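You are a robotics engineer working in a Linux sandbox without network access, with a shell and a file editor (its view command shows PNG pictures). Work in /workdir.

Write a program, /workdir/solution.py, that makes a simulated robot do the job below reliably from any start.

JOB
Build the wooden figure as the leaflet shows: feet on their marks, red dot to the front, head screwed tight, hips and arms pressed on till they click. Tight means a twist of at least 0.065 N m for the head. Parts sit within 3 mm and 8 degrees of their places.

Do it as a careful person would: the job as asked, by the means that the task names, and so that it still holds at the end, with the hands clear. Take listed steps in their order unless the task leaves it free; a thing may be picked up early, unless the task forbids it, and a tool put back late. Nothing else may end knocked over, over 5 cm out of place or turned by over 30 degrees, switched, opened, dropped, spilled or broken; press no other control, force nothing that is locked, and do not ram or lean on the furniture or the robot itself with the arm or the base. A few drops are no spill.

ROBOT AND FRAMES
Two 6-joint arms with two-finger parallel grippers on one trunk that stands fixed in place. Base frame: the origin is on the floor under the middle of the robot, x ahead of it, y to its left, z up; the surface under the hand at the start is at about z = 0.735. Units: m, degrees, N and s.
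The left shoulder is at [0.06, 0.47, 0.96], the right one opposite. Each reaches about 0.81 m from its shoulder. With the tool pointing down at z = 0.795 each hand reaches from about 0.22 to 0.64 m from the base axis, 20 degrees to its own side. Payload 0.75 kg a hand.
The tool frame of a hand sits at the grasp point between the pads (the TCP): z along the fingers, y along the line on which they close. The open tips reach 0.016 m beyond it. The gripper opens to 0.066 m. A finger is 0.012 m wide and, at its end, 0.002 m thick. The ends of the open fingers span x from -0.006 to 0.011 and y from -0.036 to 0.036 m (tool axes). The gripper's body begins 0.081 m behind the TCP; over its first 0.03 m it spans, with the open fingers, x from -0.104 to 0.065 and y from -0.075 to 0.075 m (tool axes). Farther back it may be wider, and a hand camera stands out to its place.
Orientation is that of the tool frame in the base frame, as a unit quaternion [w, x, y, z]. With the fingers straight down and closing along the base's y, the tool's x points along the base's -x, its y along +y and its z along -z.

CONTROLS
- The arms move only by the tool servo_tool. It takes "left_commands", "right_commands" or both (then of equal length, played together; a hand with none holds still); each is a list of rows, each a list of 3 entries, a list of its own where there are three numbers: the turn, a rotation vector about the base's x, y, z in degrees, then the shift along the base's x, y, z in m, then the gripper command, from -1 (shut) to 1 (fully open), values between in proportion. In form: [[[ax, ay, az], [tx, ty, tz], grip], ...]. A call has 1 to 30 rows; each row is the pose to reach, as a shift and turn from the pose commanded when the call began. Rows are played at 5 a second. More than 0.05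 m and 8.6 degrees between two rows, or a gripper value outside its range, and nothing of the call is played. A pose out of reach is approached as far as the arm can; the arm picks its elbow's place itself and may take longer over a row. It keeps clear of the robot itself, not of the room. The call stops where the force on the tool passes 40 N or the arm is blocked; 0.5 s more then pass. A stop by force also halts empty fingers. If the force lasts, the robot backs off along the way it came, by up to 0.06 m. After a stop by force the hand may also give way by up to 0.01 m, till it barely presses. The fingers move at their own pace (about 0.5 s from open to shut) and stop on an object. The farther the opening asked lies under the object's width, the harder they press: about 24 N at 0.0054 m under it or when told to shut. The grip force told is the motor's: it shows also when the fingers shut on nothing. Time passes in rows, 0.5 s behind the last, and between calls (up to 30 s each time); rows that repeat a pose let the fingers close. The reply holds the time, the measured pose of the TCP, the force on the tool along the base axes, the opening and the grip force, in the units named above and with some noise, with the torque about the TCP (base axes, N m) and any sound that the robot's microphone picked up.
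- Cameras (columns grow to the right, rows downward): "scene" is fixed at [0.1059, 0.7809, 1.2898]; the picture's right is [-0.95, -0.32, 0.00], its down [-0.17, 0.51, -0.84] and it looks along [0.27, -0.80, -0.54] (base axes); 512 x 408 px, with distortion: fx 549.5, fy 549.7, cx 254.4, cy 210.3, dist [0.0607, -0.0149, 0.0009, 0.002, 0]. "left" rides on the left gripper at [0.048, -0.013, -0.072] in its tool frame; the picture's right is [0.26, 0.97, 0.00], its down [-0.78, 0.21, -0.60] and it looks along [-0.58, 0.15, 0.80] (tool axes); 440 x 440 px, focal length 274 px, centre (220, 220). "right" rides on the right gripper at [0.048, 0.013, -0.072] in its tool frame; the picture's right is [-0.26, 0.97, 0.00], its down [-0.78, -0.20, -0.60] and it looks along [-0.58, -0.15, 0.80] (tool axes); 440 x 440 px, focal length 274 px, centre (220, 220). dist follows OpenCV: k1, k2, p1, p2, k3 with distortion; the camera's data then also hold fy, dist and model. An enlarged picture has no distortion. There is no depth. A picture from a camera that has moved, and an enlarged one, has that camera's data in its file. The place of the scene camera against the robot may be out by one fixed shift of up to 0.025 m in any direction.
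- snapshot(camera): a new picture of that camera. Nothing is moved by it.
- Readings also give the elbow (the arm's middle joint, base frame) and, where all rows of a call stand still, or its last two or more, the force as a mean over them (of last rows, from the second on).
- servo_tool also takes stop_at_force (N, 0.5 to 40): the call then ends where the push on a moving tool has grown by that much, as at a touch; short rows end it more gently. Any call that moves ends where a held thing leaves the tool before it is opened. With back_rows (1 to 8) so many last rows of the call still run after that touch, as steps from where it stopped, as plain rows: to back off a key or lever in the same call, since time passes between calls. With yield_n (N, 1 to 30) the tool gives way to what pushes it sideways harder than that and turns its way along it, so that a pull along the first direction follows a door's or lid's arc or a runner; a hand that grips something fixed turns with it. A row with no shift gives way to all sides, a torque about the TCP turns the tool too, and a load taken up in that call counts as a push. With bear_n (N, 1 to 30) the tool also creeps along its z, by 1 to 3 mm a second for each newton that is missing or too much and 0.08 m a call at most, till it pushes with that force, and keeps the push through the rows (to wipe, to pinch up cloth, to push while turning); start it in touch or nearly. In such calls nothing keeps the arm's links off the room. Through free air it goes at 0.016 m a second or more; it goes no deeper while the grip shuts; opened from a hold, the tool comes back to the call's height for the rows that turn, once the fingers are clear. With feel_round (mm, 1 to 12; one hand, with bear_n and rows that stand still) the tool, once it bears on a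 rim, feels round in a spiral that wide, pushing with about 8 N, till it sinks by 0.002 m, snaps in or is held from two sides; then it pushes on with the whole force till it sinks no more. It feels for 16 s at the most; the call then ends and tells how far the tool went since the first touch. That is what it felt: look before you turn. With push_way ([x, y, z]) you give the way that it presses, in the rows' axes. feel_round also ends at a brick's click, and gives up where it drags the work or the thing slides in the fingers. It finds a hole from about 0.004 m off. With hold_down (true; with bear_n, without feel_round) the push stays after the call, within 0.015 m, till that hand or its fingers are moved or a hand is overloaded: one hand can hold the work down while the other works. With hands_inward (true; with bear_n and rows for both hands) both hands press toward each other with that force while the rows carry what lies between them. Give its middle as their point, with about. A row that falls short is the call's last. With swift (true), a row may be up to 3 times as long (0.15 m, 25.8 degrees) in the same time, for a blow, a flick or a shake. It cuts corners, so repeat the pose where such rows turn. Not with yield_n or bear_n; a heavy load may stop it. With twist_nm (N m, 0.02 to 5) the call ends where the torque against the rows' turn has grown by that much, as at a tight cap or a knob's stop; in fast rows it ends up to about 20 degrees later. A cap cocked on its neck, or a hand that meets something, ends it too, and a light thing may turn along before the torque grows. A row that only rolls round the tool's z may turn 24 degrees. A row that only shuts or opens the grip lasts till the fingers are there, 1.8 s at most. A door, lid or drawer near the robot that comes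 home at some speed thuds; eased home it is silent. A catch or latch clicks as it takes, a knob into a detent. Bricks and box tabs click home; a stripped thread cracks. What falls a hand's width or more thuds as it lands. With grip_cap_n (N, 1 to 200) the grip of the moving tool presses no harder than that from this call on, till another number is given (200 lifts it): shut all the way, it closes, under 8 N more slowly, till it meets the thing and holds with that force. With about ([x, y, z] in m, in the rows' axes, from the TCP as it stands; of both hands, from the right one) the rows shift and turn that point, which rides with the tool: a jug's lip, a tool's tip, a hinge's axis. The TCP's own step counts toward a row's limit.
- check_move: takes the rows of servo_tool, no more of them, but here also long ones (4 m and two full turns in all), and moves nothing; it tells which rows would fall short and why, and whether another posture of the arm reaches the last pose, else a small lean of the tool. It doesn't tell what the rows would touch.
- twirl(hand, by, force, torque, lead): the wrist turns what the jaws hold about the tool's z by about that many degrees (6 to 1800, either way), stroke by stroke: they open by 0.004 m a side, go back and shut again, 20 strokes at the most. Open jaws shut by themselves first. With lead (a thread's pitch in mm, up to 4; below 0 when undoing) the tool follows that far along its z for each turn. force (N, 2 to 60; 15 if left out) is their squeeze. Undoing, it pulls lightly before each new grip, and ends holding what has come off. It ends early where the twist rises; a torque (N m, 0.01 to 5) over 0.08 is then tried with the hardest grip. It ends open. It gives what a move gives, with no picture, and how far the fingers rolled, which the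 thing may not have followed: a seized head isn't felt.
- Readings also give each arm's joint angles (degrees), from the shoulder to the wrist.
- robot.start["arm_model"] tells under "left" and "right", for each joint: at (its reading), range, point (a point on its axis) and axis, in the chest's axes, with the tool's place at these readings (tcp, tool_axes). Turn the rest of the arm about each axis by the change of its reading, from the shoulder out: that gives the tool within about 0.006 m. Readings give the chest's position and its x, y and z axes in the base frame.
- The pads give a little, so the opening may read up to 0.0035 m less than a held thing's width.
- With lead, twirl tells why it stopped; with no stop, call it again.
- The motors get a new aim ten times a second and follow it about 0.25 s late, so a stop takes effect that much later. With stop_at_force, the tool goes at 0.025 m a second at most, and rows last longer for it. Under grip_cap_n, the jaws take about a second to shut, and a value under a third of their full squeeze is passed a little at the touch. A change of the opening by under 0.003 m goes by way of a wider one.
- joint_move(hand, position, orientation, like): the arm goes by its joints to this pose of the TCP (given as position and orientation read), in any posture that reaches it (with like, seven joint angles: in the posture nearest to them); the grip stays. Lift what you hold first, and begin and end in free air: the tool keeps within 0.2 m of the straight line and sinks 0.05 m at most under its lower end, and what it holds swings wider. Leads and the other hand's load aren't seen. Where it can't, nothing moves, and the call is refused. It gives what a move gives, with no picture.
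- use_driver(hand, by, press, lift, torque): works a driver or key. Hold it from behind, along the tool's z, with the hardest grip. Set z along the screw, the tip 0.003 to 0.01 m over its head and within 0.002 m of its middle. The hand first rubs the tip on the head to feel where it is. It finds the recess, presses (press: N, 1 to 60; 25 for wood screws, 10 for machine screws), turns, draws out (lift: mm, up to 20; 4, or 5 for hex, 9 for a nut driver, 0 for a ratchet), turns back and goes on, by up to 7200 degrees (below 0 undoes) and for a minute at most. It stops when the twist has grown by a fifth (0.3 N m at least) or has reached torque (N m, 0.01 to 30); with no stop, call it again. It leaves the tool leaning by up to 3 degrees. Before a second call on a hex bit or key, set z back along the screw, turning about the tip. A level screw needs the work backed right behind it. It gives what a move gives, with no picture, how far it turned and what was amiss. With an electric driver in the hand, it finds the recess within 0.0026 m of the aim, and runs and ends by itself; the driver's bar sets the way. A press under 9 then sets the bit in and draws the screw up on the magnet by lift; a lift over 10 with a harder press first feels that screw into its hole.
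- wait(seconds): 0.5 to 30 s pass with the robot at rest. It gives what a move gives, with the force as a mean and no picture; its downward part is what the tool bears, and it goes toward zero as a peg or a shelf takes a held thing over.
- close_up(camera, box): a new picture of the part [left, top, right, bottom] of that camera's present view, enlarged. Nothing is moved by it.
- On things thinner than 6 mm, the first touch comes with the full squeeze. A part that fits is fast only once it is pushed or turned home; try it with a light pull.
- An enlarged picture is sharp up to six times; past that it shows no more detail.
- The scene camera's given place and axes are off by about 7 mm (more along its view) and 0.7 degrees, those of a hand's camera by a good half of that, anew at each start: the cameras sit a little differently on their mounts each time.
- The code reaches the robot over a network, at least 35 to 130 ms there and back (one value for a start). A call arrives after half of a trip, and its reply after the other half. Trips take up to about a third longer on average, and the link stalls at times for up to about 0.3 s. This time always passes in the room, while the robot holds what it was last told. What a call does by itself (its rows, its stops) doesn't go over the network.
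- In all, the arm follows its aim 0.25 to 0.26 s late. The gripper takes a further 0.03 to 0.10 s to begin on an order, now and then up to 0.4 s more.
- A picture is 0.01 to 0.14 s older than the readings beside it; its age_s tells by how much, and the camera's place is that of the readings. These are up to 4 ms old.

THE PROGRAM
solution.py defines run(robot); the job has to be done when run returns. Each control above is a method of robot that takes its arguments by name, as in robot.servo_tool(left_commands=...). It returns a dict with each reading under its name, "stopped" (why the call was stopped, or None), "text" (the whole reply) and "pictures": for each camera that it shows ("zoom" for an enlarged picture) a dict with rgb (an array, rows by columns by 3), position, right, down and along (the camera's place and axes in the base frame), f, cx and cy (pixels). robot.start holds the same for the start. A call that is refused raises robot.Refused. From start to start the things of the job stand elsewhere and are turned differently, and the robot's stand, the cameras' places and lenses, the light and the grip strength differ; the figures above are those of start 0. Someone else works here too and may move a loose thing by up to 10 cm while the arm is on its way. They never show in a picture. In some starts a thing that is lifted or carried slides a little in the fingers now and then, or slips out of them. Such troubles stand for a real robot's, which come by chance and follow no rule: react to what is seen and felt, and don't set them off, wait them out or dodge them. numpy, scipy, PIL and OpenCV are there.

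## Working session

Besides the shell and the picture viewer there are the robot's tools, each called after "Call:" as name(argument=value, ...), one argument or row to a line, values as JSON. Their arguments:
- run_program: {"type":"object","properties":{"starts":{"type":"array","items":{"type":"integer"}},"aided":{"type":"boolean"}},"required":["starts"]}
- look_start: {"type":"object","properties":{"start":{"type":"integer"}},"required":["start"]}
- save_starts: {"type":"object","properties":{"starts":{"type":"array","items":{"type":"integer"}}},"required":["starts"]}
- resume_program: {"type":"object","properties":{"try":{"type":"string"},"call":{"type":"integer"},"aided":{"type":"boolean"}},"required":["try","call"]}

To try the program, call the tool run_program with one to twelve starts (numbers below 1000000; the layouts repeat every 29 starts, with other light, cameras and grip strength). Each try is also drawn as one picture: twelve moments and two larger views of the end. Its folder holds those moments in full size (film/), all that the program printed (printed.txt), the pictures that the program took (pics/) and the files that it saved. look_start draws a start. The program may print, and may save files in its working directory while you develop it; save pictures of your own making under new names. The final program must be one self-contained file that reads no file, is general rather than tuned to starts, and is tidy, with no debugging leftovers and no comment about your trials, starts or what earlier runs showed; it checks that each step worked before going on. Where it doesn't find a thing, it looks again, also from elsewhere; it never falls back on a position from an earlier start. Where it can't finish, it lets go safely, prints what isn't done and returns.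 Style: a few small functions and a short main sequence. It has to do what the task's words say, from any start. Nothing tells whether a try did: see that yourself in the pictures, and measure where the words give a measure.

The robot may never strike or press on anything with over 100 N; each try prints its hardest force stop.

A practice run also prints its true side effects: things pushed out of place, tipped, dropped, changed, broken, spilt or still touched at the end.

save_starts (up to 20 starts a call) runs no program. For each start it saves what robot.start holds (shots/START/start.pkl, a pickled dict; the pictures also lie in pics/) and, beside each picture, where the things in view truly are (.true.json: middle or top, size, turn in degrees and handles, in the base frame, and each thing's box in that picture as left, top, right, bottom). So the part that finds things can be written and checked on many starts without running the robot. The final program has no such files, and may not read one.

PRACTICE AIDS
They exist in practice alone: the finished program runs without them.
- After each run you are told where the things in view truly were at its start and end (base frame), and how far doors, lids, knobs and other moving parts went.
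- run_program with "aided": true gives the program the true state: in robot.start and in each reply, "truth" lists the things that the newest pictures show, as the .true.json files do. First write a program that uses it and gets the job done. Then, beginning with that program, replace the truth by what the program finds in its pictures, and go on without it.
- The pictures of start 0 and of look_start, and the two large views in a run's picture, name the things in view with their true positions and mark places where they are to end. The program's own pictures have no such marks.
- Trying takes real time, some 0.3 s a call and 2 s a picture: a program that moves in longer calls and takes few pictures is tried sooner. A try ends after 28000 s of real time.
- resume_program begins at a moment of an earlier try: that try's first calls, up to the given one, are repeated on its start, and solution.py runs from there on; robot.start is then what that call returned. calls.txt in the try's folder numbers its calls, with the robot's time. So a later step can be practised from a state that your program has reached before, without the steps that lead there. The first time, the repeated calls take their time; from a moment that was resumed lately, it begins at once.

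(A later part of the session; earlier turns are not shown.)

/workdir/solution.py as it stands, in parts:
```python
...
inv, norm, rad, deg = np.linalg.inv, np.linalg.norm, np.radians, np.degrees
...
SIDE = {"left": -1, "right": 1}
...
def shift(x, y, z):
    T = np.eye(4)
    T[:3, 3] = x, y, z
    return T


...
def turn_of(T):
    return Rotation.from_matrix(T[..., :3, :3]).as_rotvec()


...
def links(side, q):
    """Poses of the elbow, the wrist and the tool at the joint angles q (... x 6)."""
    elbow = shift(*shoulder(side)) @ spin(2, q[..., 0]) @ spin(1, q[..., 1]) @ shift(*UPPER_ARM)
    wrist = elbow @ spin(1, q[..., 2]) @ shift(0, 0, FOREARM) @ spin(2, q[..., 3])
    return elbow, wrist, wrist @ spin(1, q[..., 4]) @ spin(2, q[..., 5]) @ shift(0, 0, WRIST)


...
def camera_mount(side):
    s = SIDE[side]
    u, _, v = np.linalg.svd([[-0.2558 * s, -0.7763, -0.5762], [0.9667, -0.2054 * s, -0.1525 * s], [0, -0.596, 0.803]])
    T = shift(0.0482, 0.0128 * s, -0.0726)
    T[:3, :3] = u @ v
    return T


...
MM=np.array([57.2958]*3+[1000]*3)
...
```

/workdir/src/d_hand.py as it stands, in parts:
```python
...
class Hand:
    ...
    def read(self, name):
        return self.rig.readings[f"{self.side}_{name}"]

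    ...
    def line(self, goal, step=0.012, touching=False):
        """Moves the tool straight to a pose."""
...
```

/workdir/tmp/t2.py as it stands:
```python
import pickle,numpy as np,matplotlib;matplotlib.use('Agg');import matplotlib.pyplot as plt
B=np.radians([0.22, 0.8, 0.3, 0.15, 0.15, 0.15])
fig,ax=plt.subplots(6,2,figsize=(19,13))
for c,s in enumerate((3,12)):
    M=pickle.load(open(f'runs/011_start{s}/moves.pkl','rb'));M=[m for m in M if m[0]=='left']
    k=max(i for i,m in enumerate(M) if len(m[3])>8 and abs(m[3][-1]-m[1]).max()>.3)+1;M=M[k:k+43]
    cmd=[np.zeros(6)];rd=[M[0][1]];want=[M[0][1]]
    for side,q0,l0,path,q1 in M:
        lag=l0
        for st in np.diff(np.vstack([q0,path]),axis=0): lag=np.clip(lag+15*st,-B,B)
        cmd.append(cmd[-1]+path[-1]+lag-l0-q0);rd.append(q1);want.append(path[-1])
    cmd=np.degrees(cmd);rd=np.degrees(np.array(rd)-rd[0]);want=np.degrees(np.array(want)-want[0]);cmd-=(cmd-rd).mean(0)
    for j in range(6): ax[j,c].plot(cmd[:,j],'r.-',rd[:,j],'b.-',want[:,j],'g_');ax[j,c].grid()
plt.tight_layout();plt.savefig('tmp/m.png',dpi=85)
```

View /workdir/tmp/m.png

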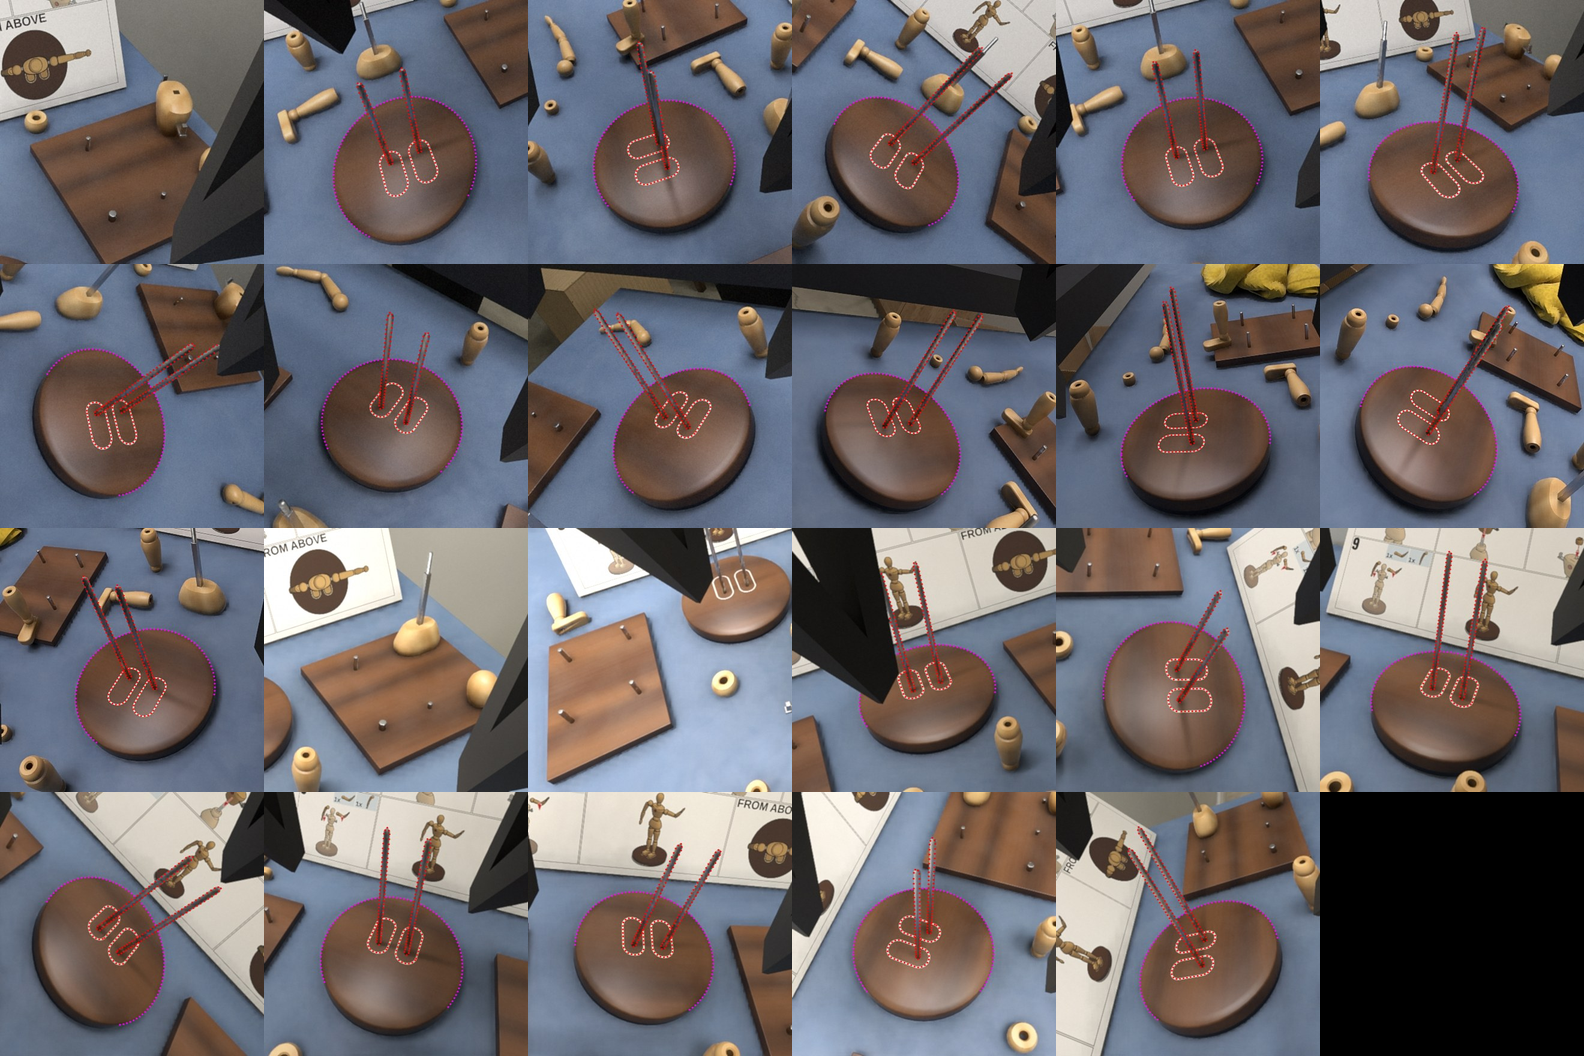

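```bash
cd /workdir; cat > tmp/plot.py <<'E'
import cv2,numpy as np
def plot(series,w=760,h=170,title=''):
    im=np.full((h,w,3),255,np.uint8);lo=min(np.min(s) for s in series);hi=max(np.max(s) for s in series);n=max(len(s) for s in series)
    Y=lambda v:int(h-8-(v-lo)/(hi-lo+1e-9)*(h-16))
    for g in np.arange(np.ceil(lo*2),hi*2)/2: cv2.line(im,(0,Y(g)),(w,Y(g)),(220,220,220))
    for s,c in zip(series,[(0,0,255),(255,0,0),(0,170,0)]):
        P=[(int(8+k*(w-16)/(n-1)),Y(v)) for k,v in enumerate(s)]
        if c[1]==0: cv2.polylines(im,[np.array(P)],False,c,1,cv2.LINE_AA)
        for p in P: cv2.circle(im,p,2,c,-1)
    cv2.putText(im,title,(4,12),0,.45,(0,0,0));cv2.rectangle(im,(0,0),(w-1,h-1),(0,0,0));return im
E
python3 - <<'E'
s=open('tmp/t2.py').read()
s=s.replace(",matplotlib;matplotlib.use('Agg');import matplotlib.pyplot as plt",",cv2,sys;sys.path.insert(0,'tmp');from plot import plot").replace("fig,ax=plt.subplots(6,2,figsize=(19,13))","cols=[]")
s=s[:s.index("    for j in range(6)")]+"    cols.append(np.vstack([plot([cmd[:,j],rd[:,j],want[:,j]],title=f'j{j+1}') for j in range(6)]))\ncv2.imwrite('tmp/m.png',np.hstack(cols))\n"
open('tmp/t2.py','w').write(s)
E
python3 tmp/t2.py
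```

```text
(no output)
```

View /workdir/tmp/m.png

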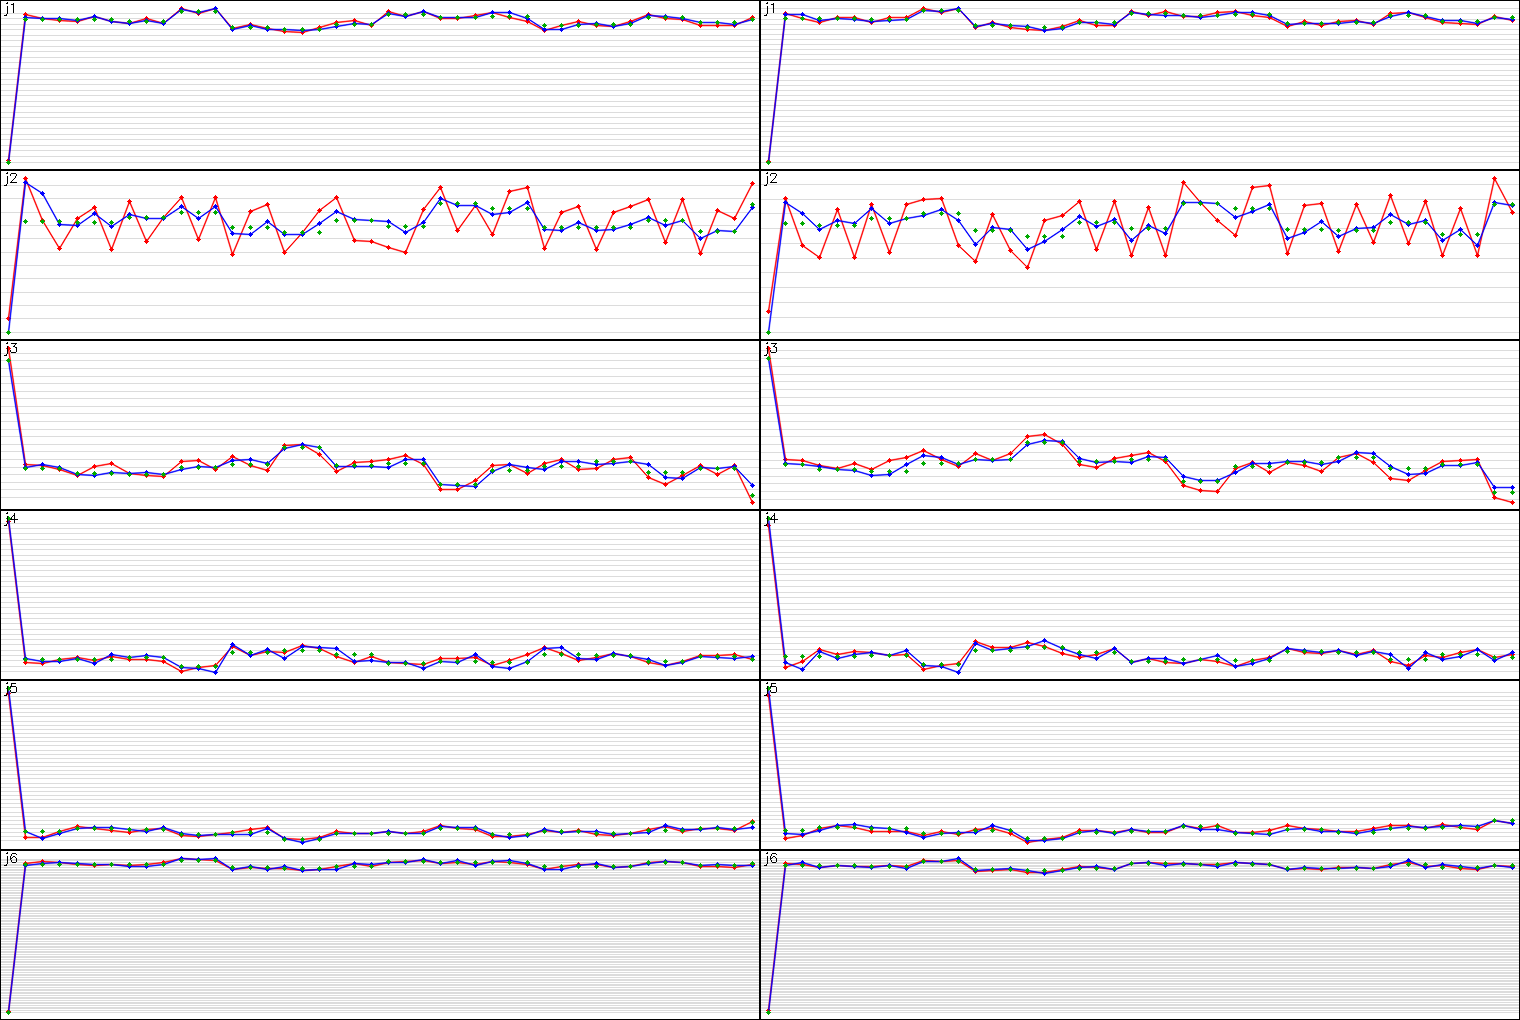

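```bash
cd /workdir; cat > tmp/t3.py <<'E'
import pickle,numpy as np,cv2,sys;sys.path.insert(0,'tmp');from plot import plot
np.set_printoptions(precision=2,suppress=True,linewidth=200)
B=np.radians([0.22, 0.8, 0.3, 0.15, 0.15, 0.15]);cols=[]
def back(c,b):
    y=[c[0]]
    for v in c[1:]: y.append(np.clip(y[-1],v-b,v+b))
    return np.array(y)
for s in (0,3,12):
    M=pickle.load(open(f'runs/011_start{s}/moves.pkl','rb'));M=[m for m in M if m[0]=='left']
    k=max(i for i,m in enumerate(M) if len(m[3])>8 and abs(m[3][-1]-m[1]).max()>.3)+2;M=M[k:k+41]
    cmd=[np.zeros(6)];rd=[M[0][1]];want=[M[0][1]]
    for side,q0,l0,path,q1 in M:
        lag=l0
        for st in np.diff(np.vstack([q0,path]),axis=0): lag=np.clip(lag+15*st,-B,B)
        cmd.append(cmd[-1]+path[-1]+lag-l0-q0);rd.append(q1);want.append(path[-1])
    cmd=np.degrees(cmd);rd=np.degrees(np.array(rd)-rd[0]);want=np.degrees(np.array(want)-want[0]);cmd-=(cmd-rd).mean(0)
    out=[]
    for j in range(6):
        best=min(((np.std((rd[:,j]-a*cmd[:,j]-(1-a)*back(cmd[:,j],b))[3:]),a,b) for a in np.arange(0,1,.1) for b in np.arange(0,1.6,.05)))
        out.append(np.array(best))
    print(s,*out)
    if s: cols.append(np.vstack([plot([cmd[:,j],rd[:,j],want[:,j]],title=f'j{j+1}') for j in range(6)]))
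cv2.imwrite('tmp/m.png',np.hstack(cols))
E
python3 tmp/t3.py
```

```text
0 [0.09 0.3  0.25] [0.17 0.   0.65] [0.29 0.3  0.6 ] [0.26 0.5  0.25] [0.17 0.   0.1 ] [0.32 0.5  0.4 ]
3 [0.12 0.1  0.15] [0.14 0.   0.7 ] [0.19 0.   0.3 ] [0.28 0.   0.2 ] [0.16 0.2  0.2 ] [0.34 0.1  0.25]
12 [0.1 0.2 0.2] [0.18 0.1  0.7 ] [0.26 0.   0.3 ] [0.26 0.   0.1 ] [0.21 0.2  0.15] [0.32 0.9  0.75]
```

View /workdir/tmp/m.png

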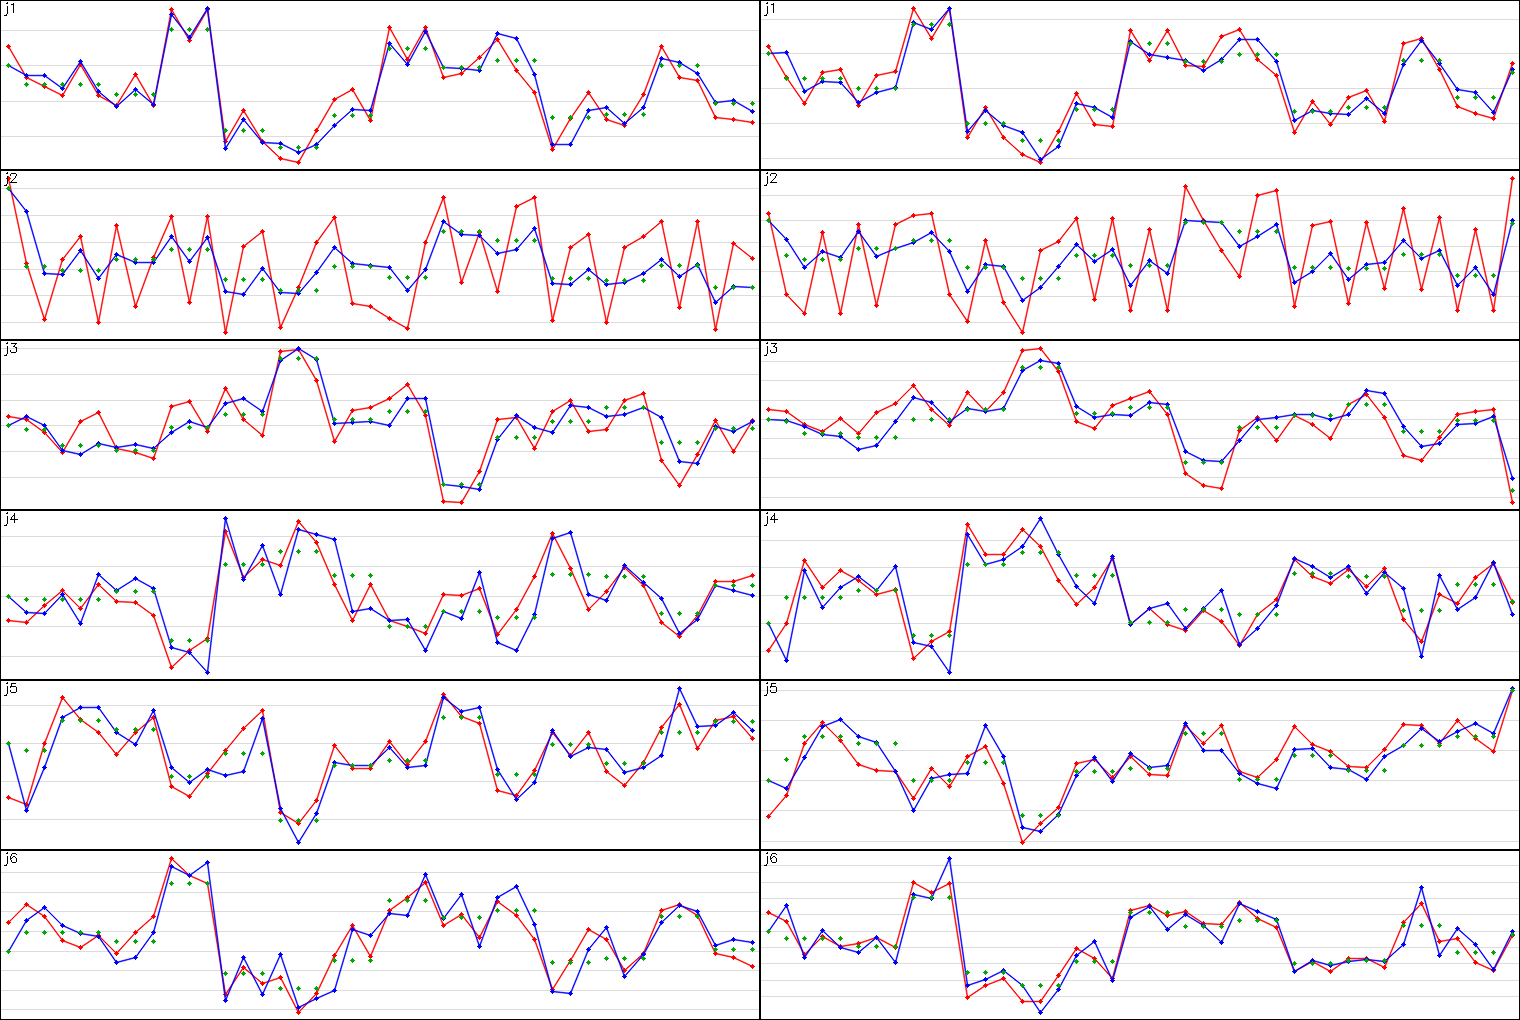

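```bash
cd /workdir; cat > tmp/t4.py <<'E'
exec(open('/workdir/solution.py').read())
np.set_printoptions(precision=3)
L=pickle.load(open('runs/007_start1/log.pkl','rb'))+pickle.load(open('runs/009_start1/log.pkl','rb'))[:52]
def C(p):
    T=shift(*p['position']);T[:3,:3]=Rotation.from_matrix(np.array([p['right'],p['down'],p['along']]).T).as_matrix();return T
for h in SIDE:
    A=[];Bq=[];Cq=[];P=[]
    for l in L:
        if l['h']!=h: continue
        Tq=links(h,l['q'][h])[2];Tr=l['T'][h];Tc=C(l['pic'])@inv(camera_mount(h))
        f=lambda a,b:np.r_[turn_of(inv(a)@b),(inv(a)@b)[:3,3]]*MM
        A.append(f(Tq,Tr));Bq.append(f(Tq,Tc));Cq.append(f(Tr,Tc))
    for n,X in(('joints~pose',A),('joints~cam',Bq),('pose~cam',Cq)): print(h,n,'mean',np.mean(X,0),'std',np.std(X,0))
for l in L[22:32]: print(l['pic']['position'],l['pic']['along'],l['last']['left_position'],l['last']['left_orientation'],l['last']['left_joint angles'],l['last']['left_elbow'])
E
python3 tmp/t4.py
```

```text
left joints~pose mean [ 0.009 -0.038 -0.046  0.01  -0.004  0.051] std [0.057 0.061 0.063 0.305 0.257 0.184]
left joints~cam mean [ 0.043 -0.072 -0.121  0.147  0.252  0.059] std [0.038 0.059 0.112 0.352 0.252 0.237]
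left pose~cam mean [ 0.033 -0.033 -0.074  0.137  0.257  0.008] std [0.053 0.056 0.1   0.263 0.206 0.231]
right joints~pose mean [-0.003 -0.057  0.031 -0.088  0.036  0.043] std [0.058 0.065 0.063 0.277 0.264 0.231]
right joints~cam mean [-0.025 -0.034  0.079  0.032  0.134  0.195] std [0.058 0.07  0.12  0.335 0.257 0.324]
right pose~cam mean [-0.022  0.023  0.048  0.12   0.098  0.152] std [0.079 0.065 0.113 0.244 0.227 0.287]
[0.244 0.342 1.049] [ 0.66  -0.491 -0.569] [0.3008, 0.299, 0.9964] [0.151, 0.388, 0.906, -0.076] [31.3, -22.3, 0.0, 126.9, 7.2, 57.2, -18.0] [0.0099, 0.5009, 1.2598]
[0.244 0.342 1.049] [ 0.66  -0.491 -0.569] [0.3008, 0.299, 0.9964] [0.151, 0.388, 0.906, -0.076] [31.3, -22.3, 0.0, 126.9, 7.2, 57.2, -18.0] [0.0099, 0.5009, 1.2598]
[0.244 0.342 1.049] [ 0.66  -0.491 -0.568] [0.3009, 0.2988, 0.9968] [0.151, 0.388, 0.906, -0.076] [31.3, -22.3, 0.0, 126.8, 7.2, 57.2, -18.0] [0.0099, 0.5009, 1.2598]
[0.244 0.342 1.049] [ 0.66  -0.491 -0.568] [0.3009, 0.2988, 0.9968] [0.151, 0.388, 0.906, -0.076] [31.3, -22.3, 0.0, 126.8, 7.2, 57.2, -18.0] [0.0099, 0.5009, 1.2598]
[0.245 0.342 1.049] [ 0.662 -0.488 -0.568] [0.3011, 0.2993, 0.9968] [0.152, 0.388, 0.906, -0.073] [31.5, -22.4, 0.0, 126.8, 6.8, 57.2, -17.6] [0.0099, 0.5009, 1.2598]
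[0.245 0.342 1.05 ] [ 0.662 -0.488 -0.568] [0.3011, 0.2993, 0.9968] [0.152, 0.388, 0.906, -0.073] [31.5, -22.4, 0.0, 126.8, 6.8, 57.2, -17.6] [0.0099, 0.5009, 1.2598]
[0.244 0.342 1.05 ] [ 0.659 -0.488 -0.572] [0.2999, 0.2996, 0.9972] [0.149, 0.388, 0.907, -0.073] [31.5, -22.4, 0.0, 126.7, 6.8, 57.6, -17.6] [0.0099, 0.5009, 1.2598]
[0.244 0.342 1.05 ] [ 0.659 -0.488 -0.572] [0.2999, 0.2996, 0.9972] [0.149, 0.388, 0.907, -0.073] [31.5, -22.4, 0.0, 126.7, 6.8, 57.6, -17.6] [0.0099, 0.5009, 1.2598]
[0.244 0.342 1.05 ] [ 0.659 -0.489 -0.571] [0.3, 0.2993, 0.9976] [0.15, 0.388, 0.906, -0.074] [31.5, -22.4, 0.0, 126.6, 6.9, 57.6, -17.7] [0.0089, 0.5009, 1.2599]
[0.244 0.342 1.051] [ 0.659 -0.489 -0.571] [0.3, 0.2993, 0.9976] [0.15, 0.388, 0.906, -0.074] [31.5, -22.4, 0.0, 126.6, 6.9, 57.6, -17.7] [0.0089, 0.5009, 1.2599]
```

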